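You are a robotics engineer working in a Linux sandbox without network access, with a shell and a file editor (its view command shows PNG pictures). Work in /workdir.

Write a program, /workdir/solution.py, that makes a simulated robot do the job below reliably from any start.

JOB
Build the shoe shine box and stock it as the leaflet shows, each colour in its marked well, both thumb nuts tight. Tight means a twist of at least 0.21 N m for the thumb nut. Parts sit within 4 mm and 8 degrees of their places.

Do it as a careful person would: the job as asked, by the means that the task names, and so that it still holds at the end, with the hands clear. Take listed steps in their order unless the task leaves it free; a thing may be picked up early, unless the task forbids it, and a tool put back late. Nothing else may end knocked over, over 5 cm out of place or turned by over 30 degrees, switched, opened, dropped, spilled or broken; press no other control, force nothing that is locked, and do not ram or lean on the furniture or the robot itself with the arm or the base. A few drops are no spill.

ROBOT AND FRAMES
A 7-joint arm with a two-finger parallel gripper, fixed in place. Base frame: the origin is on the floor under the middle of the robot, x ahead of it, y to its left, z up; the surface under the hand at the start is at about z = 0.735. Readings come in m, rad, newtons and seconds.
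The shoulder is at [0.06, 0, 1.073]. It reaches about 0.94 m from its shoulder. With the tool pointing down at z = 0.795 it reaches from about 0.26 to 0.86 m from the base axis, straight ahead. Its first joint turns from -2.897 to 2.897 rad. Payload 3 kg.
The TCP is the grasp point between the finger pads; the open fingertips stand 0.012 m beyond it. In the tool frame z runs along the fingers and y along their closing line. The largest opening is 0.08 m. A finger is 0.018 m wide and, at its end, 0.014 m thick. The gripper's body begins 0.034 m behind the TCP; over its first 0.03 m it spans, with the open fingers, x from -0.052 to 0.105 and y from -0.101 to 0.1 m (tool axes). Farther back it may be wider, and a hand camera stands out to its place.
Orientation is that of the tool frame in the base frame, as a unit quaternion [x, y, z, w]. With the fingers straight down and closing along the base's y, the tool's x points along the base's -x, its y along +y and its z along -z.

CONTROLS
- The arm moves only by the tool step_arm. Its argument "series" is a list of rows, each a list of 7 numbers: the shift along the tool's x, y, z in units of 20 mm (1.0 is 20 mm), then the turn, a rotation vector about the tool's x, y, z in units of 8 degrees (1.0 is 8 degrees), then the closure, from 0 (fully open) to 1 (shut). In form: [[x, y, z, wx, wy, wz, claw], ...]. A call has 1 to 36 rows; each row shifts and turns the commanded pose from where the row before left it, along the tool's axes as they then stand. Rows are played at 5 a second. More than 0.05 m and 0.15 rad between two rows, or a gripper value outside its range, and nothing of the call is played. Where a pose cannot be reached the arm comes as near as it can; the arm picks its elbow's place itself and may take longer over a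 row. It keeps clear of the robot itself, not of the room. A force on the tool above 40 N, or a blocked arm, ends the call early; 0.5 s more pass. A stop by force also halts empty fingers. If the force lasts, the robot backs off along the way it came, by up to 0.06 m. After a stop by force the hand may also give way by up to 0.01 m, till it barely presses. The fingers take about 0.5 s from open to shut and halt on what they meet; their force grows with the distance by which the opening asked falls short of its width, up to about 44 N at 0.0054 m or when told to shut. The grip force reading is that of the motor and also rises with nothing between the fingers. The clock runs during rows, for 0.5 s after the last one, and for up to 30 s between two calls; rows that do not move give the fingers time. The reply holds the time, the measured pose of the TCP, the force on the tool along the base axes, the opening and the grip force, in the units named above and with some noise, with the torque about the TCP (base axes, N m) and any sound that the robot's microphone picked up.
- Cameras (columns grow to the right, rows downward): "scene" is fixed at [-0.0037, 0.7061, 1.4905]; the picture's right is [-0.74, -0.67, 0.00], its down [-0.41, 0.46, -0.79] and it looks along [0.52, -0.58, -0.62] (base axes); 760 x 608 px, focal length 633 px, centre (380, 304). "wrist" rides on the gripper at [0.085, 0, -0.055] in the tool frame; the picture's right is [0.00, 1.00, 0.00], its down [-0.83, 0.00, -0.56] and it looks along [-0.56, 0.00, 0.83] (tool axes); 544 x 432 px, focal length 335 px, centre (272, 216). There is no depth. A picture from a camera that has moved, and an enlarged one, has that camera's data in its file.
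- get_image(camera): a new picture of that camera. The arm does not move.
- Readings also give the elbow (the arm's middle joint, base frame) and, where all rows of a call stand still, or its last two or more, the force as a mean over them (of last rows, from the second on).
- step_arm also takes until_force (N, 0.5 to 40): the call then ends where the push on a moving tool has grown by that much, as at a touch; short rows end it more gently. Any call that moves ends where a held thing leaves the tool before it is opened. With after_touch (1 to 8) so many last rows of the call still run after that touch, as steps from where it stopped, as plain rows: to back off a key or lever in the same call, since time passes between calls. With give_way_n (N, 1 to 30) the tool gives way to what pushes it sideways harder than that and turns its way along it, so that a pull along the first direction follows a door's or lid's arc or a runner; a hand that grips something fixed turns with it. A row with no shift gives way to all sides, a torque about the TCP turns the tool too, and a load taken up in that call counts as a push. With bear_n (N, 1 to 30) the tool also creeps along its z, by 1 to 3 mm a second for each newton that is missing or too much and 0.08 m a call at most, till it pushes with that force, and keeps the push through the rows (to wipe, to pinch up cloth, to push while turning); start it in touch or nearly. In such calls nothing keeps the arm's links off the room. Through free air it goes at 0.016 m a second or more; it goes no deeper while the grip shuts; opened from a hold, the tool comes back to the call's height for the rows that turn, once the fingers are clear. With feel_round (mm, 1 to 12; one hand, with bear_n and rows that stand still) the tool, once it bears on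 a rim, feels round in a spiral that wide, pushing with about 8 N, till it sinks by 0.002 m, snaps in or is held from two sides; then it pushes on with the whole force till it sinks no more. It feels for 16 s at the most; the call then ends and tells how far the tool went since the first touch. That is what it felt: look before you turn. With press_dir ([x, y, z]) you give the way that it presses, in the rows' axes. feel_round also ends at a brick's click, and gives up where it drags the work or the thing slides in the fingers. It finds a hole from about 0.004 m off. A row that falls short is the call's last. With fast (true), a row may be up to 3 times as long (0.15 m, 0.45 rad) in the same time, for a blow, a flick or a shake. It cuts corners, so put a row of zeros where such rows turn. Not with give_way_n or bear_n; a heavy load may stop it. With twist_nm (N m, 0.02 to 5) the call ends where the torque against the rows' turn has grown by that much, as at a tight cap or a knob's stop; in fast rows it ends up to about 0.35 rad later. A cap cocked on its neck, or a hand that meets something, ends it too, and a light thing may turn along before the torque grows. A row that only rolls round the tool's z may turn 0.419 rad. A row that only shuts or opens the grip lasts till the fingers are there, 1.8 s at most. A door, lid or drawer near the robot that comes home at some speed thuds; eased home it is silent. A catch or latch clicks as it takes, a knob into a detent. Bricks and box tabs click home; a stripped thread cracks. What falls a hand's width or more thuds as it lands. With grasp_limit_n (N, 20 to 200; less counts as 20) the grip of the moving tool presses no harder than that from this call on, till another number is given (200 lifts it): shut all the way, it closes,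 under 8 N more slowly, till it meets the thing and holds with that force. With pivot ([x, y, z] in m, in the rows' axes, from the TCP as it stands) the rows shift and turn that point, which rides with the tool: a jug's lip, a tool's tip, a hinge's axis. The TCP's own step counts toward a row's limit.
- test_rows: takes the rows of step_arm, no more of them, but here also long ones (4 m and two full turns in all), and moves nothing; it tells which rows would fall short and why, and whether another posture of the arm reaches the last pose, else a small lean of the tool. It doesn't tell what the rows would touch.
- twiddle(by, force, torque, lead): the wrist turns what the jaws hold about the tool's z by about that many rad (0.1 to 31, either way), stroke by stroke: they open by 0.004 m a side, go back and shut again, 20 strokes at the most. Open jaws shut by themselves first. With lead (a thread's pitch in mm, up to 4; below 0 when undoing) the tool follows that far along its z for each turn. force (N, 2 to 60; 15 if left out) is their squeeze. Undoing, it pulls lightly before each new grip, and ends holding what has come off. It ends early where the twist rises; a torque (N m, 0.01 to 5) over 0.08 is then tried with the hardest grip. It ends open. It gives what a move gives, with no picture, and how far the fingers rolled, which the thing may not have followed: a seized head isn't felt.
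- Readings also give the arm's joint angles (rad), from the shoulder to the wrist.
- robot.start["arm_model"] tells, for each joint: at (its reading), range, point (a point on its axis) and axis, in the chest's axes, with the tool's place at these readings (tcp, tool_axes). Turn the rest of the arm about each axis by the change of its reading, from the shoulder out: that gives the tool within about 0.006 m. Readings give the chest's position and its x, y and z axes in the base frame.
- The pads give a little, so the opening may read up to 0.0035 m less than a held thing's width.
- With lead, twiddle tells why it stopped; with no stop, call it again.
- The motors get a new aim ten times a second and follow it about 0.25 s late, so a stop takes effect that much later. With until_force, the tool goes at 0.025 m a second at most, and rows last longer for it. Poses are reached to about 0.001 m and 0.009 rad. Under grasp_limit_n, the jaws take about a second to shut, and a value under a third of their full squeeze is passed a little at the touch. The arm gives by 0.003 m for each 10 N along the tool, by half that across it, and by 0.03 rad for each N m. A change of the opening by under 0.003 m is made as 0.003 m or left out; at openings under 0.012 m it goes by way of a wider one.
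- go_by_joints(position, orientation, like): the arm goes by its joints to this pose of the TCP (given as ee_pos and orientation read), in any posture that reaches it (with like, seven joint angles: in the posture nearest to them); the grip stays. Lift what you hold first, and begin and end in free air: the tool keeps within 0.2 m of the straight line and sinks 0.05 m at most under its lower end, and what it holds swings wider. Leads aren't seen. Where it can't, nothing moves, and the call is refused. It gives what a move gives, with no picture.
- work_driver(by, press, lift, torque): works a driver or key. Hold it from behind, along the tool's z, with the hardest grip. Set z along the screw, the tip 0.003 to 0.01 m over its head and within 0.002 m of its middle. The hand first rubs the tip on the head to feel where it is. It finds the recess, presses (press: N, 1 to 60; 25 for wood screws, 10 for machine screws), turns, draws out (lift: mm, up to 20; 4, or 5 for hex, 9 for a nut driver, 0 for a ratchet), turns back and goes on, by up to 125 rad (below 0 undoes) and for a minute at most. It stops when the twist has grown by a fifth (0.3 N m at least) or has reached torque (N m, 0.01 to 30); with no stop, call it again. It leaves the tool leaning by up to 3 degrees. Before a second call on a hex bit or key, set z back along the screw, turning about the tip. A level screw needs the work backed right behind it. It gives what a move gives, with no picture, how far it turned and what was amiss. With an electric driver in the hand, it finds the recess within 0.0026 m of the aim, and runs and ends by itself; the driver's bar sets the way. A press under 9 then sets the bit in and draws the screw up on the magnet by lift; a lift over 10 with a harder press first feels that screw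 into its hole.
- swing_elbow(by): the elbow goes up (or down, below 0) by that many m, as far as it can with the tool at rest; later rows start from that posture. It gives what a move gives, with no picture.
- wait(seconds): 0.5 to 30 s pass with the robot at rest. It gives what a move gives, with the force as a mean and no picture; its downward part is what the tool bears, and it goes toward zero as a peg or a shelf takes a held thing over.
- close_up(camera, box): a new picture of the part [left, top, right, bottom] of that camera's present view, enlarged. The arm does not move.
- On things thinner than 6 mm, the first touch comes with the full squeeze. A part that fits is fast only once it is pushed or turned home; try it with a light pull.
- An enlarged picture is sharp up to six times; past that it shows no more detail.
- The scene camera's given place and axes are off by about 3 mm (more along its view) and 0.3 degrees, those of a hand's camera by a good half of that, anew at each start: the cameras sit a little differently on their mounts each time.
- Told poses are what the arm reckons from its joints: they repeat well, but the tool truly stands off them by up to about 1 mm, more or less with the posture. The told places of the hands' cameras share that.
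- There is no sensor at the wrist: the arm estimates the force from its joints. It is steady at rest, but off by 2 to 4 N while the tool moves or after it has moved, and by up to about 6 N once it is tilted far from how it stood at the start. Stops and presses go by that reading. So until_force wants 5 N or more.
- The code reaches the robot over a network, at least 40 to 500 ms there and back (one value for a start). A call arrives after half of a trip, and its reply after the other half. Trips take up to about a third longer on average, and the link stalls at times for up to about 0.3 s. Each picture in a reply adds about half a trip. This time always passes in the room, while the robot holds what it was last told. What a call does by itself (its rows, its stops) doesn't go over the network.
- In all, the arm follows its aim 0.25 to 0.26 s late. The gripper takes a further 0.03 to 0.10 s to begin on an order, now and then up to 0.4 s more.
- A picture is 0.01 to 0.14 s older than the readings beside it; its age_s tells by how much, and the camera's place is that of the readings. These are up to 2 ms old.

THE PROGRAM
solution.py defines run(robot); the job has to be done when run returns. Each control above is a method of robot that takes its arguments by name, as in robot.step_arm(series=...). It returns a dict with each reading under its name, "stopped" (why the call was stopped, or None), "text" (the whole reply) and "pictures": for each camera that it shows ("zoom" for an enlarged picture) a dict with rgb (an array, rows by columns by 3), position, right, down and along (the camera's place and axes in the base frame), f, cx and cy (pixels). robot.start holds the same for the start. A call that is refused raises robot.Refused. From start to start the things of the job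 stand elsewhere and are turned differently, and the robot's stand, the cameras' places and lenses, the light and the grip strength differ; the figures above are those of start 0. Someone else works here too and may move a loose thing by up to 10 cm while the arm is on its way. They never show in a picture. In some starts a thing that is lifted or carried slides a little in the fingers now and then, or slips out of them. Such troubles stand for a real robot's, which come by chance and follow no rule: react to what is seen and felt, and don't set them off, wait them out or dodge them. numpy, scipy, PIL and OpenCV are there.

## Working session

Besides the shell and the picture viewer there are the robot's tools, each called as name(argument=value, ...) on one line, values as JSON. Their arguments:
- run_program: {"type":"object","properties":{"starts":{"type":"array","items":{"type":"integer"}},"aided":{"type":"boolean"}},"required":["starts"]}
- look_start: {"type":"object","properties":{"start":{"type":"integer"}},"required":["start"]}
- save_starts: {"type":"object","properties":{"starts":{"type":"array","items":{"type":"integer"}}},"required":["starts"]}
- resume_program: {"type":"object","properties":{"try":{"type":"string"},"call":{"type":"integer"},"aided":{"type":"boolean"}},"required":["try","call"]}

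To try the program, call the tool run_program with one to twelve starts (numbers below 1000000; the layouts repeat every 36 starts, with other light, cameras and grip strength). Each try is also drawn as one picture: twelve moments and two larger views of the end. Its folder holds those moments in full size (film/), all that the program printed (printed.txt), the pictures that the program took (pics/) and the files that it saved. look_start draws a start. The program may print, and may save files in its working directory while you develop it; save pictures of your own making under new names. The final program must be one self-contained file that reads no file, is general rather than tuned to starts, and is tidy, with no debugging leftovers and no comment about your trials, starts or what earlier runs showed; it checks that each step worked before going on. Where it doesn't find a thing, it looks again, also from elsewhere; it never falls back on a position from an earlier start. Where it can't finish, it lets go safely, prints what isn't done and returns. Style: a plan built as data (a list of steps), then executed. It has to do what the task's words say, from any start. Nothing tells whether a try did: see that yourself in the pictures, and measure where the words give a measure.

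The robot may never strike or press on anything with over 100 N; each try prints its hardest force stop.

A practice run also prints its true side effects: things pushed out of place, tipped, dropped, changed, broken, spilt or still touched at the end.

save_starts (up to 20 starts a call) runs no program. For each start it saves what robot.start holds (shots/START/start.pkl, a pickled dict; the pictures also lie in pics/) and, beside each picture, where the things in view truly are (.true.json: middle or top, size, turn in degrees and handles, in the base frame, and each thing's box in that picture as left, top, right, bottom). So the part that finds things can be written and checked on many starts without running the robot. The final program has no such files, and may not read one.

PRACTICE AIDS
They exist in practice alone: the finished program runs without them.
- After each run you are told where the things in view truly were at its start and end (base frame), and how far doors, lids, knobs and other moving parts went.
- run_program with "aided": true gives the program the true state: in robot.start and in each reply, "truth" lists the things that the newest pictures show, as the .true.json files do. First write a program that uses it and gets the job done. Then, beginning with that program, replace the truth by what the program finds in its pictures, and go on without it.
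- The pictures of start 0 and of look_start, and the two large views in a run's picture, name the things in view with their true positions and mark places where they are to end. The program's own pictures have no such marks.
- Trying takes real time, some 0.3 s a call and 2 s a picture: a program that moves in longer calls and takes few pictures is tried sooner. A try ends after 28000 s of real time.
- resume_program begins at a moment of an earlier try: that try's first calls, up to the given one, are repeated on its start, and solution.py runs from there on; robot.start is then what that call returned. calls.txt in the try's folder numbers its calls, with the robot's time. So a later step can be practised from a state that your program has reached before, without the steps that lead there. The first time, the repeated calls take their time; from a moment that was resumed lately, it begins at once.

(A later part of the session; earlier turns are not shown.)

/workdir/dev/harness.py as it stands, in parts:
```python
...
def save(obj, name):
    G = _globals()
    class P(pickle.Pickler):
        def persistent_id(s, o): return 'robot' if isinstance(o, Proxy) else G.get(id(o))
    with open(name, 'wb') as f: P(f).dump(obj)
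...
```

```bash
cd /workdir && cat src/g_plan.py
```

```text
# ---------------------------------------------------------------------------------------------- planning

HIGH = TABLE + 0.19
SLACK = 3.5 * MM


def hand_points(gap):
    """Points of the hand in the tool's frame, and the room that each one takes."""
    rows = [np.column_stack([carry(T, shape.skin), np.full(len(shape.skin), 0 if shape is FINGER else 2 * MM)])
            for shape, T in [*hand_pieces(pose(), gap), (CAMERA, pose())]]
    wrist = np.array([(0, 0, -150, 48), (0, -58, -135, 40), (0, 55, -122, 18)]) * MM
    return np.concatenate([*rows, wrist])


def part_points(shape):
    return np.column_stack([shape.skin[::3], np.zeros(len(shape.skin[::3]))])


def clearance(poses, spheres, solids, floor=TABLE, within=0.012):
    """For each pose, the least distance of its spheres (x, y, z, radius) from the floor and the solids (shape, pose)."""
    form, poses = poses.shape[:-2], poses.reshape(-1, 4, 4)
    least = np.zeros(len(poses))
    for first in range(0, len(poses), 200):
        some = poses[first:first + 200].astype(np.float32)
        x, y, z = (some[:, i, :3] @ spheres[:, :3].T.astype(np.float32) + some[:, i, 3:] for i in range(3))
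        room = np.minimum(z - floor - spheres[:, 3], within)
        reach = (spheres[:, 3] + within).astype(np.float32)
        for shape, T in solids:
            corners = carry(T, shape.corners).astype(np.float32)
            low, high = corners.min(0), corners.max(0)
            at = np.nonzero((z < high[2] + reach) & (x > low[0] - reach) & (x < high[0] + reach)
                            & (y > low[1] - reach) & (y < high[1] + reach))
            points, radii = carry(inverse(T), np.column_stack([x[at], y[at], z[at]])), spheres[at[1], 3]
            for group in (radii < 5 * MM, radii >= 5 * MM):
                if group.any():
                    where = at[0][group], at[1][group]
                    room[where] = np.minimum(room[where], shape.distance(points[group], within + radii[group].max()) - radii[group])
        least[first:first + 200] = room.min(1)
    return least.reshape(form)


def in_the_way(things, poses, spheres, margin=2 * MM):
    return [thing for thing in things if clearance(poses, spheres, [thing.solid], 0).min() < margin]


def arm_balls(chain, q):
    """The centres of balls, 52 mm in radius, that fill the wrist and the forearm."""
    tools, joints, axes = chain.forward(q)
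    back = axes[:, 4] * np.sign((axes[:, 4] * (joints[:, 3] - joints[:, 4])).sum(1, keepdims=True))
    spots = np.array([(0, -20), (0, 30), (0, 78), (60, 68), (120, 45), (130, -5), (190, 0), (250, 0)]) * MM
    forearm = joints[:, None, 4] + spots @ np.stack([back, axes[:, 5]], 1)
    return np.concatenate([carry(tools, np.outer((-0.19, -0.245), Z)), forearm], 1)


def arm_clearance(chain, q, solids):
    """The least distance of the forearm and the wrist from the table and the solids."""
    return clearance(pose(arm_balls(chain, q)), np.array([[0, 0, 0, 0.052]]), solids, within=0.04).min(1)


def way_up(tools):
    """The direction in which the open fingers leave what they straddle: upwards, and backwards too if they lean far."""
    closing, along = tools[..., :3, 1], tools[..., :3, 2]
    return unit(Z - closing * closing[..., 2:] - 0.6 * along * (along[..., 2:] > -0.68))


def rise(tools, spheres, least):
    """How far each tool has to rise for its spheres to pass over everything."""
    lowest = (tools[..., 2, :3] @ spheres[:, :3].T - spheres[:, 3]).min(-1) + tools[..., 2, 3]
    return np.maximum(HIGH - lowest, least)


def stances(chain, tools, gap, solids, lift, roll=40 * DEG):
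    """The cost of standing at each tool pose, having come down from lift above it, with the closing line level to within roll."""
    form, tools = tools.shape[:-2], tools.reshape(-1, 4, 4)
    costs = np.full(len(tools), np.inf)
    ok = np.flatnonzero((tools[:, 2, 2] < -0.3) & (np.abs(tools[:, 2, 1]) < np.sin(roll)))
    room = clearance(tools[ok], hand_points(gap), solids)
    ok, room = ok[room > 0.8 * MM], room[room > 0.8 * MM]
    if len(ok):
        q, joints = chain.postures(tools[ok])
        ok, room, q, joints = (v[joints > 0.05] for v in (ok, room, q, joints))
    if len(ok):
        above, reached = chain.solve(shifted(tools[ok], lift * way_up(tools[ok])), q, 12)
        joints, camera_low = np.minimum(joints, chain.room(above)), np.minimum(np.arcsin(tools[ok, 2, 0]), 0)
        cost = (3 * np.maximum(1 - room / (6 * MM), 0) ** 2 + 0.4 * (1 - room / 0.012) + 5 * np.maximum(1 - joints / 0.45, 0) ** 2
                + 0.03 * (q[:, 6] ** 2 + q[:, 4] ** 2) + 1 + tools[ok, 2, 2] + 2 * camera_low ** 2)
        costs[ok] = np.where(reached & (joints > 0.05) & (arm_clearance(chain, q, solids) > 5 * MM), cost, np.inf)
    return costs.reshape(form)


def pickings(chain, tools, gap, solids):
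    """The same for taking a thing, which the camera has to see from above."""
    costs, sighted = np.full(tools.shape[:-2], np.inf), tools[..., 2, 0] > -0.45
    costs[sighted] = stances(chain, tools[sighted], gap, solids, 0.19)
    return costs


def column(tool):
    """The tool poses on the ways to and from this one, with open fingers and with a load."""
    return shifted(tool, np.concatenate([np.outer(np.array([0, 8, 18, 32, 50, 75, 110]) * MM, way) for way in (way_up(tool), Z)]))


def column_clear(tool, gap, solids):
    return clearance(column(tool), hand_points(gap), solids).min() > 0.5 * MM


def placements(chain, span, hold, goals, solids, drops):
    """The cost of each hold (first axis) for putting the part at each goal, with the tool poses and drops for it."""
    tools = goals @ hold[:, None]
    costs, chosen = np.full(tools.shape[:2], np.inf), np.zeros(tools.shape[:2])
    for drop in drops:
        todo = costs > 2
        cost = stances(chain, shifted(tools[todo], drop * Z), span + 2 * SLACK, solids, 0.17) + drop / (5 * MM)
        chosen[todo] = np.where(cost < costs[todo], drop, chosen[todo])
        costs[todo] = np.minimum(cost, costs[todo])
    return costs, shifted(tools, chosen[..., None] * Z), chosen


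def best_placement(costs, tools, span, solids):
    for index in np.argsort(costs)[:12]:
        if np.isfinite(costs[index]) and column_clear(tools[index], span + 2 * SLACK, solids):
            return index
    return None


# Goals are poses for a part, with their costs, the drops from which it may be let go and the grips that may bring it there.
Goals = namedtuple("Goals", "poses costs drops grips")
Move = namedtuple("Move", "cost tool end gap hold grips")


def usable_grips(kind, goals, low=-1, high=20):
    """Of the holds with costs from low to high, those that clear the part itself and point down at some goal."""
    for width, span, holds, costs in goals.grips:
        usable = (costs > low) & (costs <= high) & ((goals.poses @ holds[:, None])[..., 2, 2].min(1) < -0.3)
        usable[usable] = clearance(holds[usable], hand_points(span + 2 * SLACK), [(kind.shape, pose())], -1) > 1.5 * MM
        if usable.any():
            yield Grips(width, span, holds[usable], costs[usable])


def best_move(chain, kind, T, grips, goals, solids, bound):
    """The cheapest move below the bound, by one of these grips, that takes a part from T to one of the goals; or None."""
    _, span, holds, hold_costs = grips
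    tools, gaps = T @ kind.twins @ holds[:, None], np.minimum(span + 2 * np.array([7 * MM, SLACK]), OPEN)
    options = np.array([pickings(chain, tools, gap, solids) + extra for gap, extra in zip(gaps, (0, 1.5))])
    live = np.flatnonzero(options.min((0, 2)) + hold_costs < bound)
    if len(live) == 0:
        return None
    costs, ends, _ = placements(chain, span, holds[live], goals.poses, solids, goals.drops)
    costs += goals.costs
    totals = options[:, live] + (costs.min(1) + hold_costs[live])[:, None]
    for index in np.argsort(totals, axis=None)[:40]:
        narrow, row, turned = np.unravel_index(index, totals.shape)
        tool = tools[live[row], turned]
        if totals.flat[index] >= bound:
            break
        end = best_placement(costs[row], ends[row], span, solids) if column_clear(tool, gaps[narrow], solids) else None
        if end is not None:
            return Move(totals.flat[index], tool, ends[row, end], gaps[narrow], holds[live[row]], grips)
    return None


def plan_pick(chain, kind, T, goals, solids):
    """The best way to take a part at T so that it can be put at one of the goals, or None. Cheap holds are weighed first."""
    best, limits = None, (-1, 1.3, 2.5, 4, 5.5, 20)
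    for low, high in zip(limits, limits[1:]):
        for grips in usable_grips(kind, goals, low, high):
            best = best_move(chain, kind, T, grips, goals, solids, best.cost if best else 99) or best
        if best and best.cost < high + 1.2:
            break
    return best


def free_motions(kind, T, motions, solids):
    """The first of the motions, as far as the part at T has room for them."""
    room = clearance(shifted(np.array([pose(), *motions]) @ T, 2 * MM * Z), part_points(kind.shape), solids, 0, 2 * MM)
    return motions[np.minimum.accumulate(room[1:]) > min(room[0], 0) - 0.5 * MM]


def turns_about(hub, angles):
    return pose(hub) @ spin(angles) @ pose(-hub)


def shoves(kind, T):
    """The ways to push a part from T: the level motions that it goes through, the spot that is pushed and the first direction."""
    axis, centre = 2 if kind.round else 0, place(T, kind.shape.middle)
    yaw, length = heading(T[:3, axis]), np.ptp(kind.shape.corners[:, axis]) * np.hypot(*T[:2, axis])
    for way in level(yaw + around(4 if length > 0.05 else 16)):
        yield pose(np.outer(np.arange(0.008, 0.125, 0.008), way)), centre, way
    for end, sense in itertools.product((1, -1), repeat=2) if length > 0.05 and not kind.round else ():
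        spot, hub = centre + np.outer((0.4, -0.3), end * length * level(yaw))
        yield turns_about(hub, sense * np.arange(0.008, 0.125, 0.008) / (0.7 * length)), spot, level(yaw + end * sense * np.pi / 2)


def stroke(chain, kind, T, shove, solids, gap, heights, rolls):
    """The tool poses for as much of a shove as there is room for: first the start, then one for each motion.

    Both fingers push if the gap is shut, or else one of them; the heights are shares of the side that is pushed.
    """
    (motions, spot, way), hand, part = shove, hand_points(gap), [(kind.shape, T)]
    motions, skin = free_motions(kind, T, motions, solids), carry(T, kind.shape.skin) - spot
    skin = skin[np.abs(skin @ np.cross(Z, way)) < 0.01]
    if len(motions) == 0 or len(skin) == 0:
        return []
    rear = skin[skin @ way < (skin @ way).min() + 4 * MM]
    swing, lean, height, roll, side = grid(around(32), np.array([0, 12, -12, 22, 32]) * DEG, heights, rolls, (1, -1) if gap else (0,))
    axes = tool_axes(heading(way) + swing, lean) @ turn(np.outer(-roll * side * DEG, X))
    tips = carry(pose(R=axes), box((-9, 9), (-7, 7) if gap else (-14, 14), (12,)) * MM)
    lowest = tips[..., 2:] < tips[..., 2:].min(1, keepdims=True) + 0.3 * MM
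    lift = np.maximum(rear[:, 2].min() + height * np.ptp(rear[:, 2]), TABLE + 2 * MM - spot[2])
    starts = pose(spot + (skin @ way).min() * way + np.outer(lift, Z) - (tips * lowest).sum(1) / lowest.sum(1), axes)
    starts = starts @ pose(np.outer(side * (gap / 2 + 7 * MM), Y))
    ok = np.flatnonzero(clearance(starts, hand[::7], solids, within=MM) > -2 * MM)
    starts = shifted(starts[ok, None], np.outer(np.arange(0, -24, -1.2) * MM, way))
    apart = clearance(starts, hand[hand[:, 3] == 0][::2], part, 0, 4 * MM) > 2.5 * MM
    starts = starts[np.arange(len(ok)), apart.argmax(1)]
    costs = stances(chain, starts, gap, solids + part, 0.19) + (np.abs(np.sin(2 * swing)) + 2 * np.abs(lean) + height)[ok]
    starts, costs = (v[np.argsort(costs)[:min(np.isfinite(costs).sum(), 40)]] for v in (starts, costs))
    tracks = shifted(starts[:, None], carry(np.array([pose(), *motions]), spot[None])[:, 0] - spot)
    tracks[:, 1:, :3, 3] += 3 * MM * (motions[:, :3, :3] @ way)
    free = np.minimum.accumulate(clearance(tracks, hand[::2], solids, within=2 * MM), 1) > MM
    for best in np.argsort(costs - free.sum(1))[:8]:
        track = tracks[best, free[best]]
        q, joints = chain.postures(track)
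        track = track[np.logical_and.accumulate((joints > 0.05) & (arm_clearance(chain, q, solids) > 5 * MM))]
        if len(track) > 1 and column_clear(track[0], gap, solids + part) and column_clear(track[-1], gap, solids):
            return track
    return []


def grip_room(kind, T, goals, solids):
    """A function that tells, for poses to which a part at T may be slid, how much room the hand has to take it there."""
    options = []
    for _, span, holds, _ in usable_grips(kind, goals):
        hand, holds = hand_points(span + 3 * SLACK)[::3], (kind.twins @ holds[:, None]).reshape(-1, 4, 4)
        tools = T @ holds
        ok = (tools[:, 2, 2] < -0.6) & (tools[:, 2, 0] > -0.3) & (np.abs(tools[:, 2, 1]) < 0.14)
        ok[ok] = clearance(tools[ok], hand, []) > 0.8 * MM
        if ok.any():
            apart = leaders(carry(tools[ok], np.array([0 * Z, 0.1 * X, 0.1 * Y])), tools[ok, 2, 0] / 2 - tools[ok, 2, 2], 0.025, 16)
            options.append((holds[ok][apart], hand))
    return lambda poses: np.max([np.full(len(poses), -1.0), *[clearance(poses[:, None] @ holds, hand, solids, 0).max(1)
                                                              for holds, hand in options]], 0)


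# A push follows its track of tool poses with the fingers at a gap. If it has grips, the fingers then shut on the part.
Push = namedtuple("Push", "track gap end grips", defaults=[None])
PINCH = Grips(8 * MM, 8 * MM, None, None)


def can_place(chain, hold, goals, solids):
    return np.isfinite(placements(chain, PINCH.span, hold[None], goals.poses, solids, (0,))[0]).any()


def plan_snatch(chain, kind, T, solids):
    """The best way to take a lying stick with the fingers askew, so that it turns in them as they shut; or None."""
    if kind not in (BOTTLES, DAUBERS) or abs(T[2, 2]) > 0.4:
        return None
    (foot, _), (top, length), yaw = kind.shape.profile[0], kind.shape.profile[-1], heading(T[:3, 2])
    spots, skews = grid(np.linspace(0.26, 0.68, 7) * length, np.outer((30, 42, 50, 55, 59), (DEG, -DEG)).ravel())
    hubs = carry(T, np.outer(spots, Z))
    turns = [turns_about(hub, np.linspace(0, skew, 6)) for hub, skew in zip(hubs, skews)]
    touches = np.outer((foot, top), np.abs(np.tan(skews))) + 9 * MM / np.cos(skews)
    costs = skews ** 2 + np.maximum(touches + 4 * MM - [spots, length - spots], 0).sum(0) / (2 * MM)
    costs -= [0.6 * len(free_motions(kind, T, some, solids)) for some in turns]
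    way, flip, lean, roll, side, sink = grid(range(len(spots)), (0, np.pi), np.array([0, 10, -10, 20]) * DEG, np.array([0, 6, -6]) * DEG,
                                             np.array([0, 4, -4]) * MM, np.array([7, 4]) * MM)
    heights = np.maximum(-sink, TABLE + 2.5 * MM - hubs[way, 2]) + (12 * np.cos(lean) + 9 * np.abs(np.sin(lean))) * MM
    offsets, others = np.outer(side, level(yaw + np.pi / 2)), solids + [(kind.shape, T)]
    tools = pose(hubs[way] + offsets + np.outer(heights, Z), tool_axes(yaw + skews[way] + flip, lean)) @ spin(roll, X)
    costs = costs[way] + stances(chain, tools, OPEN, others, 0.19) + 60 * np.abs(side) + 4 * np.abs(roll) - 200 * sink
    best = best_placement(costs, tools, OPEN - 2 * SLACK, others)
    if best is None:
        return None
    return Push(tools[[best]], OPEN, shifted(turns[way[best]][-1] @ T, offsets[best]), Grips(2 * foot, 2 * kind.shape.high[0], None, None))


def plan_righting(chain, kind, T, goals, solids):
    """The best way to straddle the upper edge of a leaning long panel, so that the shutting fingers turn it up on its foot; or None."""
    T = kind.upright(T)
    if kind not in (SIDES, DIVIDERS) or not 0.3 < T[2, 2] < 0.95:
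        return None
    sense, xs = np.sign(T[2, 1]), [x for x in np.outer((24, 40, 56, 80, 110), (MM, -MM)).ravel() if abs(x) < kind.shape.high[0]]
    x, skew, bite, lean, flip, gap = grid(xs, np.array([12, 20, 28, 36]) * DEG, np.array([20, 14, 9]) * MM,
                                          np.array([0, 15, -15, 30, -30]) * DEG, (0, np.pi), (OPEN, 0.055))
    ends = T @ pose(-4 * MM * sense * Y) @ spin(-sense * skew, X) @ pose(4 * MM * sense * Y)
    holds = flat(x, 0, flip, 52 * MM * np.cos(skew) - bite) @ pose(R=tool_axes(0 * lean, lean)) @ pose(-12 * MM * Z)
    tools, others = ends @ holds, solids + [(kind.shape, T)]
    costs = 5 * skew - 200 * bite + 3 * np.abs(lean) + (x / 0.06) ** 2
    for width in np.unique(gap):
        costs[gap == width] += stances(chain, tools[gap == width], width, others, 0.19)
    for best in np.argsort(costs)[:min(np.isfinite(costs).sum(), 30)]:
        if column_clear(tools[best], gap[best], solids) and can_place(chain, holds[best], goals, solids):
            return Push(tools[[best]], gap[best], ends[best], PINCH)
    return None


def scoop_track(T, frame, roll, last_roll, bite, twist):
    """The tool poses that tip a lying end panel up by the rim's frame, and the panel's pose once the fingers have shut.

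    The lower finger starts by bite under the rim and goes deeper as the hand rolls, though the panel slides before it somewhat;
    its shutting lifts the rim the last of the way.
    """
    length, slope = carry(inverse(frame), END.corners)[:, 2].max(), np.arcsin(-(T @ frame)[2, 2])
    share, hinge = np.linspace(0, 1, 7), T @ frame @ pose(length * Z - 4 * MM * Y)
    shutting = np.arcsin(36 * MM / length)
    rising = max(np.pi / 2 - last_roll - shutting - slope, 0)
    parts = hinge @ spin(np.append(share * rising, rising + shutting), X) @ inverse(hinge) @ T
    pads = parts[:-1] @ frame @ pose(-4 * MM * Y) @ spin(np.interp(share, (0, 1), (np.pi / 2 - roll - slope, shutting)), X)
    offsets = np.outer(np.interp(share, (0, 1), (bite, 28 * MM)) - 12 * MM, Z) + np.outer(OPEN / 2 - 2 * MM * (share == 0), Y)
    return pads @ pose(offsets) @ twist, shifted(parts[-1], 0.015 * pads[-1, :3, 2])


def plan_scoop(chain, kind, T, goals, solids):
    """The best way to get one finger under a raised edge of an end panel and tip the panel up between the fingers; or None."""
    if kind is not ENDS or abs(T[2, 1]) < 0.5:
        return None
    frames = END_RIM @ spin(np.pi * ((T @ END_RIM)[:, 2, 1] < 0))
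    balance = np.abs(place(inverse(frames), 55 * MM * Z)[:, 0]) / 0.02 + 1.5 * (1 + frames[:, 2, 2])
    spot, roll, last_roll, bite, lean, flip = grid(range(len(frames)), np.array([48, 42, 35]) * DEG, np.array([60, 52]) * DEG,
                                                   np.array([24, 19, 14]) * MM, np.array([0, 18, -18]) * DEG, (0, np.pi))
    ways = zip(frames[spot], roll, last_roll, bite, spin(lean, Y) @ spin(flip))
    tracks, ends = map(np.array, zip(*(scoop_track(T, *way) for way in ways)))
    costs = balance[spot] - 10 * roll - 4 * last_roll - 350 * bite + 3 * np.abs(lean)
    costs += stances(chain, tracks[:, 0], OPEN, solids + [(END, T)], 0.19, 65 * DEG)
    live = np.isfinite(costs)
    costs[live] += stances(chain, tracks[live, 2::2], OPEN, solids, 0.12, 65 * DEG).mean(1)
    for best in np.argsort(costs)[:min(np.isfinite(costs).sum(), 30)]:
        if column_clear(tracks[best, 0], OPEN, solids) and can_place(chain, inverse(ends[best]) @ tracks[best, -1], goals, solids):
            return Push(tracks[best], OPEN, ends[best], PINCH)
    return None


def plan_tipping(*situation):
    return plan_scoop(*situation) or plan_righting(*situation)


def pushes(chain, kind, T, solids):
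    """Every push from T, of every length. Where the shut fingers don't get far, an open one is tried, and then its corner."""
    for shove in shoves(kind, T):
        track, gap = [], 0
        for style in ((0, (0.1, 0.5), (0,)), (OPEN, (0.1, 0.5), (0,)), (OPEN, (0.7, 0.85), (15, 30))):
            if len(track) < 6:
                track, gap = max((track, gap), (stroke(chain, kind, T, shove, solids, *style), style[0]), key=lambda pair: len(pair[0]))
        yield from (Push(track[:n + 1], gap, shove[0][n - 1] @ T) for n in range(1, len(track)))


def plan_push(chain, kind, T, goals, solids):
    """A snatch, or the first of up to three pushes after which a part at T can be taken, or else has more room; or None."""
    room_at = grip_room(kind, T, goals, solids)
    front, fallback = [[]], (room_at(T[None])[0] + 2 * MM, None)
    for _ in range(3):
        for done in front[:5]:
            there = done[-1].end if done else T
            last = plan_snatch(chain, kind, there, solids) or plan_tipping(chain, kind, there, goals, solids)
            if last:
                return [*done, last][0]
        series = [[*done, push] for done in front for push in pushes(chain, kind, done[-1].end if done else T, solids)]
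        if not series:
            break
        ends = np.array([some[-1].end for some in series])
        rooms = room_at(ends)
        merits = rooms - 0.25 * MM * np.array([sum(len(push.track) for push in some) for some in series])
        marks = carry(ends, np.array([kind.shape.low, kind.shape.high]))
        for best in leaders(marks, np.where(rooms > MM, merits, -np.inf), 0.015, 8):
            if plan_pick(chain, kind, ends[best], goals, solids):
                return series[best][0]
        fallback = max(fallback, (merits.max(), series[merits.argmax()][0]), key=lambda pair: pair[0])
        front = [series[i] for i in leaders(marks, merits, 0.02, 12)]
    return fallback[1]


def detours(chain, start, goal):
    """Series of postures from start to goal: straight, then raised and drawn in, then with the tool lifted along the way."""
    yield [start, goal]
    for shoulder, elbow in ((0.12, 0), (0.3, 0.15), (0.3, 0), (0.5, 0.4), (0.55, 0.1), (0.8, 0.7)):
        offset = np.array([0, -shoulder, 0, elbow, 0, 0, 0])
        yield [start, start + offset, goal + offset, goal]
    way = np.linspace(start, goal, 6)
    tools = chain.forward(way)[0]
    for lift in (0.05, 0.15):
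        lifts = np.maximum(tools[[0, -1], 2, 3].max() + lift - tools[:, 2, 3], 0)
        yield [start, *chain.solve(shifted(tools, np.outer(lifts, Z)), way)[0][1:-1], goal]


def route(chain, start, goal, spheres, solids, floor):
    """Postures that lead from start to goal, by the first detour that passes everything."""
    best = None
    for stops in detours(chain, start, goal):
        stops = np.clip(stops, chain.low + 0.02, chain.high - 0.02)
        path = np.concatenate([np.linspace(a, b, 3 + int(np.abs(b - a).max() / 0.06)) for a, b in zip(stops, stops[1:])])
        room = np.minimum(clearance(chain.forward(path)[0], spheres, solids, floor, 0.03), arm_clearance(chain, path, solids))
        margin = room.min() - min(0.025, 0.8 * room[0], 0.8 * room[-1], room[0] - MM, room[-1] - MM)
        if best is None or margin > best[0]:
            best = margin, stops
        if margin >= 0:
            break
    if best[0] < -0.015:
        raise Trouble("there is no clear way for the arm")
    return [q for a, b in zip(best[1], best[1][1:]) for q in legs(chain, a, b)]


def legs(chain, a, b):
    """Splits a move of the joints till each leg keeps the tool near a straight line."""
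    points = chain.forward(np.linspace(a, b, 9))[0][:, :3, 3]
    off = points - np.linspace(points[0], points[-1], 9)
    if np.linalg.norm(off, axis=1).max() < 0.1 and points[:, 2].min() > points[[0, -1], 2].min() - 0.03:
        return [b]
    return legs(chain, a, (a + b) / 2) + legs(chain, (a + b) / 2, b)
```

```bash
cd /workdir && ls runs/077_start236/pics/*.png | tail -32 | head -16; python3 - <<'E'
from PIL import Image
import glob
fs=sorted(glob.glob('runs/077_start236/pics/*.png'))[-26:-14]
W=Image.new('RGB',(4*400,3*318))
from PIL import ImageDraw
for i,f in enumerate(fs):
    im=Image.open(f).convert('RGB').resize((400,318)); ImageDraw.Draw(im).text((3,3),f.split('/')[-1],fill=(255,0,0)); W.paste(im,(i%4*400,i//4*318))
W.save('/tmp/m236.png')
E
```

```text
runs/077_start236/pics/223_zoom.png
runs/077_start236/pics/227_zoom.png
runs/077_start236/pics/230_zoom.png
runs/077_start236/pics/233_zoom.png
runs/077_start236/pics/237_zoom.png
runs/077_start236/pics/241_zoom.png
runs/077_start236/pics/243_zoom.png
runs/077_start236/pics/248_wrist.png
runs/077_start236/pics/253_wrist.png
runs/077_start236/pics/262_zoom.png
runs/077_start236/pics/265_zoom.png
runs/077_start236/pics/268_zoom.png
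runs/077_start236/pics/275_zoom.png
runs/077_start236/pics/277_zoom.png
runs/077_start236/pics/282_wrist.png
runs/077_start236/pics/291_wrist.png
```

View /tmp/m236.png

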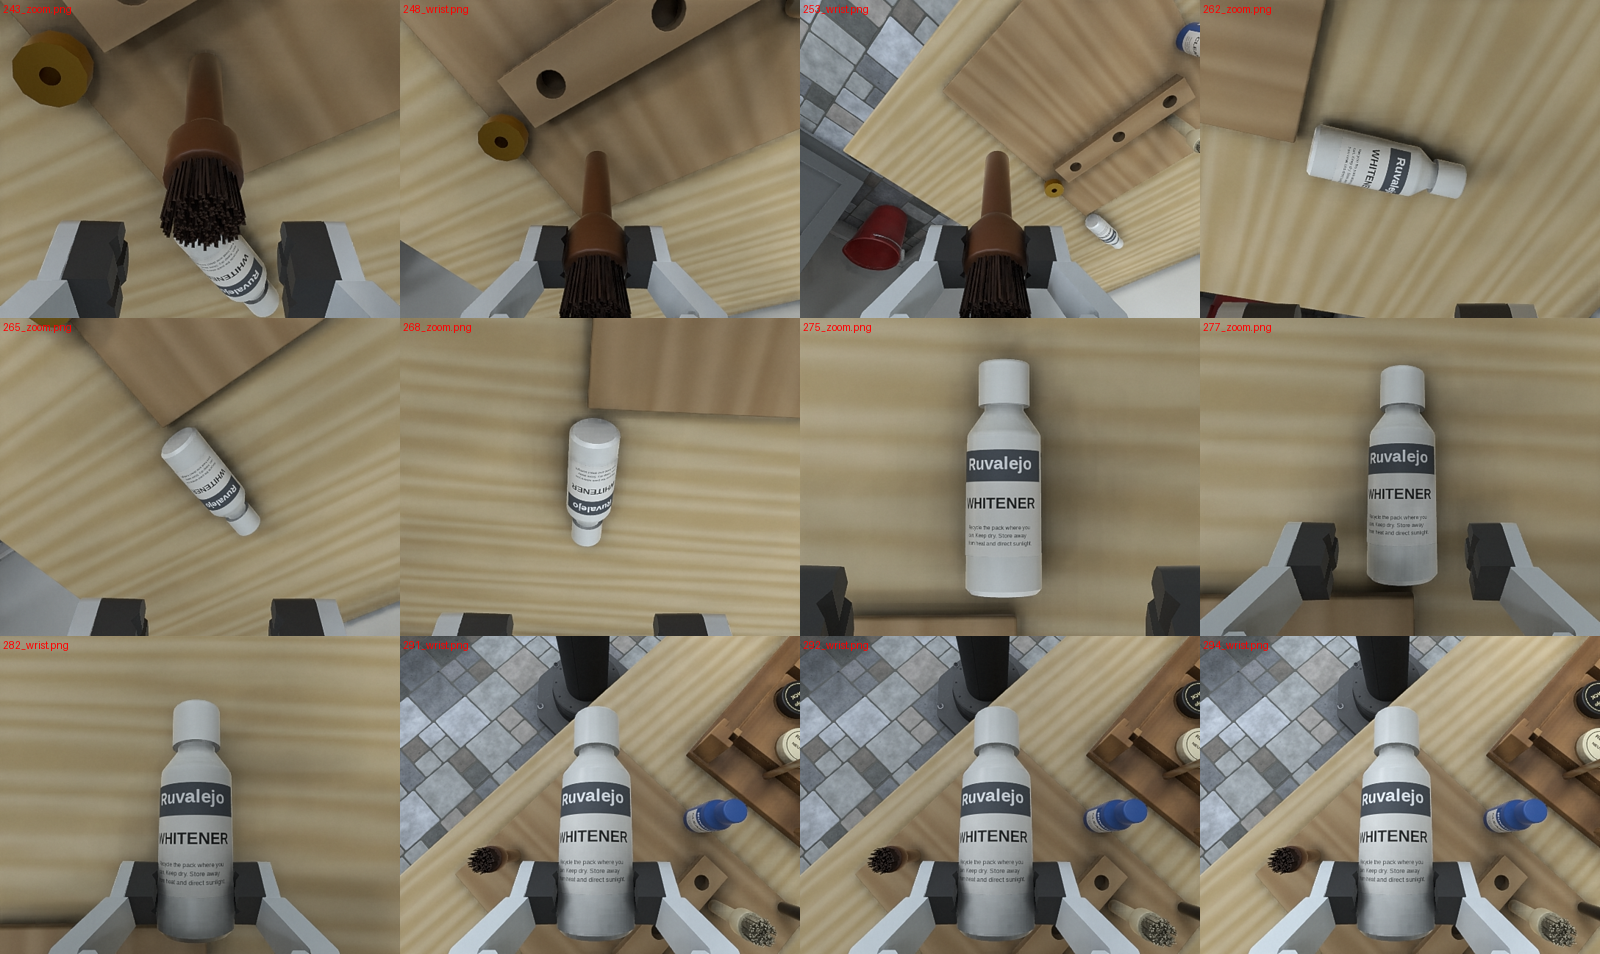

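```bash
cd /workdir && cat src/f_things.py; cat /tmp/f1.py; cat dev/build.sh; ls dev
```

```text
# ---------------------------------------------------------------------------------------------- the things

# A look is one way in which a thing may stand or lie: the piece of it that shows, the attitudes to start from,
# how freely these vary about its three axes, and the paint that shows if it isn't the thing's own.
Look = namedtuple("Look", "shape attitudes sway paint", defaults=[None])


def tipped(degrees, count):
    return np.concatenate([turn(np.outer(around(count), Z)) @ turn(angle * DEG * X) for angle in degrees])


def disc_looks(top, shape, underside):
    return [Look(top, tipped([0], 1), (0, 0, 0)), Look(top, tipped([18], 8), (0.5, 0.5, 0)), Look(top, tipped([45, 70], 12), (1, 1, 0)),
            Look(top, tipped([90], 24), (0, 1, 0)), Look(shape, tipped([90], 24), (0, 1, 0), underside),
            Look(shape, tipped([180], 1), (0, 0, 0), underside), Look(shape, tipped([110, 135, 160], 12), (1, 1, 0), underside)]


def stick_looks(top, shape):
    return [Look(top, tipped([0], 1), (0, 0, 0)), Look(shape, tipped([65, 80, 90], 24), (1, 1, 0)),
            Look(shape, tipped([20, 45, 115, 145, 180], 12), (1, 1, 0))]


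def panel_looks(shape):
    return [Look(shape, tipped([0], 48), (0, 0, 1))]


Grips = namedtuple("Grips", "width span holds costs")


def grips(width, spots, tilts, depths, flips=(0,), cost=0, span=None):
    """Tool poses in a part's frame, and their costs, from spots (x, z) of one width and the depths of these in the fingers.

    The span is the widest place that the fingers pass on their way there.
    """
    spot, tilt, depth, flip = grid(range(len(spots)), tilts, depths, flips)
    x, z = np.array(spots)[spot].T
    poses = flat(x * MM, 0, flip * np.pi, z * MM) @ pose(R=tool_axes(0 * tilt, tilt * DEG)) @ pose(np.outer(-depth * MM, Z))
    costs = np.minimum((tilt / 30) ** 2, 1.5 + np.abs(tilt) / 30) + (x / 45) ** 2 + (depth - min(depths)) / 2.5 + spot / 20
    return Grips(width * MM, (span or width) * MM, poses, cost + costs)


def edge_grips(xs):
    """Grips across the width of a long panel that lies on either face; the farther the fingertips sink past its middle, the better."""
    x, tilt, sink, face, flip = grid(xs, np.array([0, 15, -15, 25, -25, 33, -33, 40, -40]) * DEG, (7, 2.6, 0), (1, -1), (0, 1))
    frames = flat(x * MM, 0, 0 * x, 26 * MM) @ spin(face * np.pi / 2, X) @ spin(flip * np.pi)
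    heights = (12 * np.cos(tilt) + 9 * np.abs(np.sin(tilt)) - sink) * MM
    return Grips(52 * MM, 52 * MM, frames @ pose(np.outer(heights, Z), tool_axes(0 * tilt, tilt)), 4.5 - sink / 3.5 + (x / 70) ** 2)


def rim(spots):
    """Frames at spots (x, z, tilt) on a panel's rim and at their mirror images, with x along the rim and z into the panel."""
    x, z, tilt = np.array(spots).T
    frames = flat(x * MM, 0, 0 * x, z * MM) @ pose(R=tool_axes(0 * x, tilt * DEG))
    return np.concatenate([frames, spin(np.pi) @ frames])


END_RIM = rim([(0, 125, 0), (19, 125, 0), (-49, 90.5, 61), (-41, 105, 61), (-57, 76, 61), (-68.5, 45, 90),
               (0, 0, 180), (18, 0, 180), (36, 0, 180)])
ODD_FEET = {SIDE: rim([(-139, 26, 90)]), DIVIDER: rim([(-70, 26, 90)]), END: rim([(0, 125, 0), (-52.5, 84.5, 61)])}


def rim_grips(frames):
    """Grips on a panel's faces from all round its rim."""
    holds = frames[:, None, None] @ pose(8 * MM * Z) @ spin(np.array([0, 15, -15, 30, -30]) * DEG, Y)[:, None] @ spin(around(2))
    return Grips(8 * MM, 8 * MM, holds.reshape(-1, 4, 4), np.full(len(frames) * 10, 4))


@dataclass(eq=False)
class Kind:
    """A kind of part. A fit of it counts from the quality sure on.

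    Its seat takes it from entry above its place on; it may be let go as much as a drop too high.
    The spare grips serve only to lay it better. If it is round, it comes to lie on its side when let go at one of the lying tilts.
    """
    name: str
    shape: Shape
    looks: list
    sure: float
    grips: list
    entry: float
    drops: tuple = (0,)
    spins: int = 1
    spare_grips: tuple = ()
    lying: tuple = (90,)

    @property
    def panel(self):
        return self.shape in (SIDE, DIVIDER, END)

    @property
    def plate(self):
        """The painted part of a panel."""
        return SIDE_PLATE if self.shape is SIDE else self.shape

    @property
    def round(self):
        return len(self.shape.profile) > 0

    @property
    def twins(self):
        """The turns that leave it as it was."""
        spins = spin(around(self.spins))
        return np.concatenate([spins, spins @ pose(self.shape.high * Z) @ spin(np.pi, Y)]) if self.shape in (SIDE, DIVIDER) else spins

    def upright(self, T):
        """Of the poses that are the same as T, one that stands on its foot as far as any does."""
        same = T @ self.twins
        return same[np.round(same[:, 2, 2], 3).argmax()]

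    def lookalikes(self, T):
        """The pose, and the turned one that has nearly the same outline."""
        middle = pose(self.shape.middle)
        turned = {SIDE: spin(np.pi), REST: spin(np.pi), **dict.fromkeys((TIN, NUT), middle @ spin(np.pi, X) @ inverse(middle))}
        return [T, T @ turned[self.shape]] if self.shape in turned else [T]

    def neighbours(self, T):
        """The poses that a fit at T may have been taken for."""
        ways, middle = level(around(6)), pose(self.shape.middle)
        poses = list(shifted(T, np.concatenate([9 * ways, np.outer((-14, -7, 0, 7, 14), Z)]) * MM))
        if self.panel:
            foot = pose(np.append(place(T, self.shape.middle)[:2], carry(T, self.shape.corners)[:, 2].min()))
            poses += list(foot @ spin(np.array([3, -3, 6, -6, 9, -9]) * DEG, unit(np.cross(Z, T[:3, 1]))) @ inverse(foot) @ T)
            shifts = np.concatenate([np.outer(np.arange(-32, 33, 8), X), np.outer((-7, 7), Y)])
        else:
            poses += list(T @ middle @ pose(R=turn(15 * DEG * ways)) @ inverse(middle))
            shifts = np.outer((-5, 0, 5), Z)
        return poses + [V for U in self.lookalikes(T) for V in U @ pose(shifts * MM)]

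    def leeway(self, millimetres, degrees):
        return [millimetres] * 3 + [degrees, degrees, 0 if self.round else degrees]


ALL_TILTS = np.array([0, *np.outer([10, 20, 30, 40, 50, 60, 75, 90, 105, 120, 135, 155, 180], (1, -1)).ravel()])
SOME_TILTS = ALL_TILTS[:7]
OVERTURNING_TILTS = np.array([*np.outer([127, 135, 145, 160], (1, -1)).ravel(), 180])

TINS = Kind("tin", TIN, disc_looks(LID, TIN, "steel"), 0.55, [grips(44, [(0, 14), (0, 10.5)], ALL_TILTS, (5, 8, 10))],
            7.7 * MM, (0, 3 * MM), 24, [grips(44, [(0, 6)], OVERTURNING_TILTS, (6, 9))], (90, 105))
BOTTLES = Kind("bottle", BOTTLE, stick_looks(BOTTLE, BOTTLE), 0.42,
               [grips(21, [(0, 83)], ALL_TILTS, (3, 7)), grips(30, [(0, 50), (0, 35), (0, 18)], ALL_TILTS[7:], (2, 7), cost=0.5)],
               16 * MM, (0,), 24)
DAUBERS = Kind("dauber", DAUBER, stick_looks(BRUSH, DAUBER), 0.36,
               [grips(24, [(0, 65)], ALL_TILTS, (3, 6, 8)), grips(14, [(0, 40), (0, 25), (0, 12)], ALL_TILTS[9:], (3, 7), cost=2, span=24)],
               16 * MM, (0,), 24)
NUTS = Kind("thumb nut", NUT, disc_looks(NUT, NUT, None), 0.52, [grips(29, [(0, 10.5)], ALL_TILTS, (5, 7, 9))],
            8 * MM, (0,), 24, [grips(29, [(0, 7), (0, 5)], OVERTURNING_TILTS, (7, 9))], (90, 105))
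SIDES = Kind("side panel", SIDE, panel_looks(SIDE), 0.5,
             [grips(8, [(x, z) for z in (36, 43) for x in (24, -24, 34, -34, 46, -46)], SOME_TILTS, (3, 6), (0, 1))],
             54 * MM, (0, 4 * MM), 1,
             (edge_grips((0, 35, -35, 70, -70, 100, -100)),
              grips(8, [(x, 36) for x in (75, -75, 118, -118)], ALL_TILTS[:11], (4,), (0, 1), cost=-1)))
DIVIDERS = Kind("divider", DIVIDER, panel_looks(DIVIDER), 0.5,
                [grips(8, [(x, z) for z in (40, 46) for x in (0, 21, -21)], SOME_TILTS, (3, 7))],
                52 * MM, (0, 4 * MM, 8 * MM, 12 * MM), 2,
                (edge_grips((0, 25, -25, 50, -50)), grips(8, [(50, 36), (-50, 36)], ALL_TILTS[:11], (4,), cost=1)))
ENDS = Kind("end panel", END, panel_looks(END), 0.5,
            [grips(8, [(x, z) for z in (110, 117) for x in (0, 18, -18, 24, -24)], SOME_TILTS, (3, 6))],
            54 * MM, (0, 4 * MM), 2, (rim_grips(END_RIM[:len(END_RIM) // 2]),))
RESTS = Kind("foot rest", REST, [Look(SOLE, tipped([0], 72), (0.5, 0.3, 1)), Look(SOLE, tipped([-60, -30, 30, 60], 36), (3, 1, 1))], 0.48,
             [grips(54, [(x, 6) for x in (0, 20, -20, 45, -45)], SOME_TILTS, (6, 8), (0, 1))], 28 * MM)


@dataclass(eq=False)
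class Thing:
    """One part. Once lost it has no pose and is sought near where it was; once in its seat it has the step that put it there.

    If it has been in the hand's way, it keeps off that way (poses, spheres) when it is set aside.
    """
    kind: Kind
    paint: str
    pose: np.ndarray = None
    near: np.ndarray = None
    step: object = None
    guesses: list = field(default_factory=list)
    misses: list = field(default_factory=list)
    doubts: tuple = ()
    rests: tuple = ()
    keep_off: tuple = ()

    @property
    def solid(self):
        return self.kind.shape, self.pose

    @property
    def centre(self):
        return place(self.pose, self.kind.shape.middle)

    def __str__(self):
        return f"{self.paint} {self.kind.name}"


Find = namedtuple("Find", "merit kind paint pose")


def overlap(shape, T, others):
    """The share of the shape's core that lies inside any of the others (shape, pose)."""
    points = carry(T, shape.skin[::3] - 3.5 * MM * shape.normals[::3])
    return max([np.mean(other.distance(carry(inverse(U), points)) < 0) for other, U in others], default=0)


def in_rack(shape, rack):
    """The poses in which the rack holds a part of this shape."""
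    spots = [(x * MM, y * MM, -10 * MM) for panel, x, y, _ in SLOTS if panel is shape] + [(0, 0, 0)] * (shape is REST)
    return (rack @ pose(np.reshape(spots, (-1, 1, 3))) @ spin(around(2))).reshape(-1, 4, 4)


def on_end_in_rack(shape, rack):
    """The poses in which one pair of the rack's jaws holds a panel on an edge that isn't its foot."""
    spots = np.array([(x + side * out, y, -10) for _, x, y, out in SLOTS for side in (1, -1)]) * MM
    jaws = rack @ pose(spots[:, None, None]) @ spin(around(2))[:, None]
    return (jaws @ inverse(ODD_FEET[shape])).reshape(-1, 4, 4) if shape in ODD_FEET else []


def candidates(survey, thing, known, hints):
    """Rough poses for the thing in the survey, each with its likeness and its look. Till it is lost, two looks will do."""
    kind, spots = thing.kind, {}
    for look in kind.looks[:2 if thing.near is None else None]:
        paint = look.paint or thing.paint
        if paint not in spots:
            spots[paint] = survey.spots(kind.shape, paint, 40)
            for shape, T in known:
                points = carry(inverse(T), spots[paint])
                if shape is LEAFLET:
                    spots[paint] = spots[paint][~np.all([shape.hides(place(inverse(T), v.eye), points, 3 * MM) for v in survey.views], 0)]
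                elif shape is not BASE:
                    spots[paint] = spots[paint][shape.distance(points) > MM]
        if len(spots[paint]):
            yield from zip(*survey.by_paint(look, paint, spots[paint][:14], 3 + (kind is SIDES), hints), itertools.repeat(look))
            if kind.panel:
                yield from zip(*survey.by_cover(kind.plate, paint, spots[paint][:8], 3, known), itertools.repeat(look))


def finds(survey, thing, known, hints):
    """What may be this thing in the survey, apart from the known things (shape, pose).

    Places where it was missed, and those far from where it was lost, count less.
    """
    kind = thing.kind
    for T, likeness, look in candidates(survey, thing, known, hints):
        if likeness > 0.2 and overlap(kind.shape, T, known) < 0.55:
            leeway = kind.leeway(4, 1 if abs(T[2, 2]) > 0.9999 else 6)
            best = max((fit(kind.shape, U, survey.views, leeway, reaches=(4, 3, 2)) for U in kind.lookalikes(T)), key=lambda f: f.quality)
            centre = place(best.pose, kind.shape.middle)
            doubt = 0.2 * min(sum(np.linalg.norm(miss - centre) < 0.03 for miss in thing.misses), 2)
            doubt += 0 if thing.near is None else np.clip(np.linalg.norm((centre - thing.near)[:2]) - 0.15, 0, 0.3)
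            share = survey.share(look.shape, best.pose, look.paint or thing.paint)
            yield Find(likeness + best.quality + 0.5 * share - doubt, kind, thing.paint, best.pose)


def identify(survey, wanted, known, hints):
    """Gives poses to those of the wanted things that the survey shows, the most evident first. Hints gives likely poses for a kind."""
    taken, sorts = [], {(thing.kind, thing.paint): thing for thing in wanted}.values()
    found = [find for thing in sorts for find in finds(survey, thing, known, hints(thing.kind))]
    for merit, kind, paint, T in sorted(found, key=lambda f: -f.merit):
        thing = next((t for t in wanted if t.pose is None and (t.kind, t.paint) == (kind, paint)), None)
        evident = thing and merit > 0.9 - 0.05 * min(len(thing.misses), 4)
        if evident and overlap(kind.shape, T, known) < 0.55 and overlap(kind.shape, T, taken) < 0.05:
            thing.pose = T
            taken.append((kind.shape, T))
import sys,json; sys.path.insert(0,'/workdir/dev')
from lib import *
class FakeArm: pass
def views_of(r):
    d=rundir(r); out={}
    st=pickle.load(open('/workdir/shots/0/start.pkl','rb')) if False else None
    for f in sorted(glob.glob(d+'/pics/*.png')):
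        if 'scene' in f: continue
        p=json.load(open(f[:-4]+'.json')); p['rgb']=cv2.imread(f)[...,::-1].copy()
        lens=pose([0.085,0,-0.055],Rotation.from_matrix(np.transpose([[0,1,0],[-.83,0,-.56],[-.56,0,.83]])).as_matrix())
        v=View(p,camera_pose(p)@inverse(lens),0.02,lens); v.n=int(os.path.basename(f).split('_')[0]); out[v.n]=v
    return out
if __name__=='__main__':
    V=views_of('063_166'); ns=sorted(V)
    B=flat(0.442,0.387,-49*DEG)
    C=[V[n] for n in ns[1:17]]
    f,m=calibrate(B,C,[]); print(f.quality,show(f.pose),show(m))
    for v in V.values():
        if v not in C: v.pose=v.pose@m
    B=f.pose
    pickle.dump((B,m),open('/tmp/f1.pkl','wb'))
    for n in ns:
        if n in (432,435,438,479,482,485,507,508,511,527,530,533,540,543,546,565,568,586,589,592,631,666,701,719):
            bl=[(SIDE,B@flat(0,75.1*MM,np.pi,14*MM)),(SIDE,B@flat(0,-75.1*MM,0,14*MM))]
            a=fit(BASE,B,[V[n]],[2,2,2,.1,.1,.5],bl,(3,2,1.2)); b=fit(BASE,B,[V[n]],[5,5,1,.1,.1,2],bl,(8,5,3,2,1.2))
            print(n,'q%.2f n%d'%a[1:],show(inverse(B)@a.pose),'q%.2f'%b.quality,show(inverse(B)@b.pose))
    for ns_ in ([527],[530,533],[540,543]):
        seat=B@flat(0,0,np.pi/2,14*MM)
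        a=fit(DIVIDER,seat,[V[n] for n in ns_],DIVIDERS.leeway(3,5),[(BASE,B)]+bl,(4,2.5,1.5,1.5)); print(ns_,a[1:],show(inverse(seat)@a.pose))
# usage: [RESUME=state] [FIRST=n] [LAST=n] [EXTRA=file] sh dev/build.sh
cd /workdir
( cat src/[a-y]_*.py; echo "RESUME='$RESUME'; FIRST=${FIRST:-0}; LAST=${LAST:-99}; CAP=${CAP:-1300}; DROP=[$DROP]; SKIP=[$SKIP]"; cat dev/harness.py; [ -n "$EXTRA" ] && cat $EXTRA ) > solution.py
python -m py_compile solution.py
Pbase.pkl
both.sh
build.sh
e1.py
e2.py
e3.py
e4.py
hand.py
harness.py
kit.py
label.py
labels.pkl
lib.py
mbase.py
mbase2.py
meas.py
mparts.py
mrack.py
pfit.py
qstat.py
see.py
tfind.py
tload.py
tr.sh
viz.py
x1.py
x2.py
```

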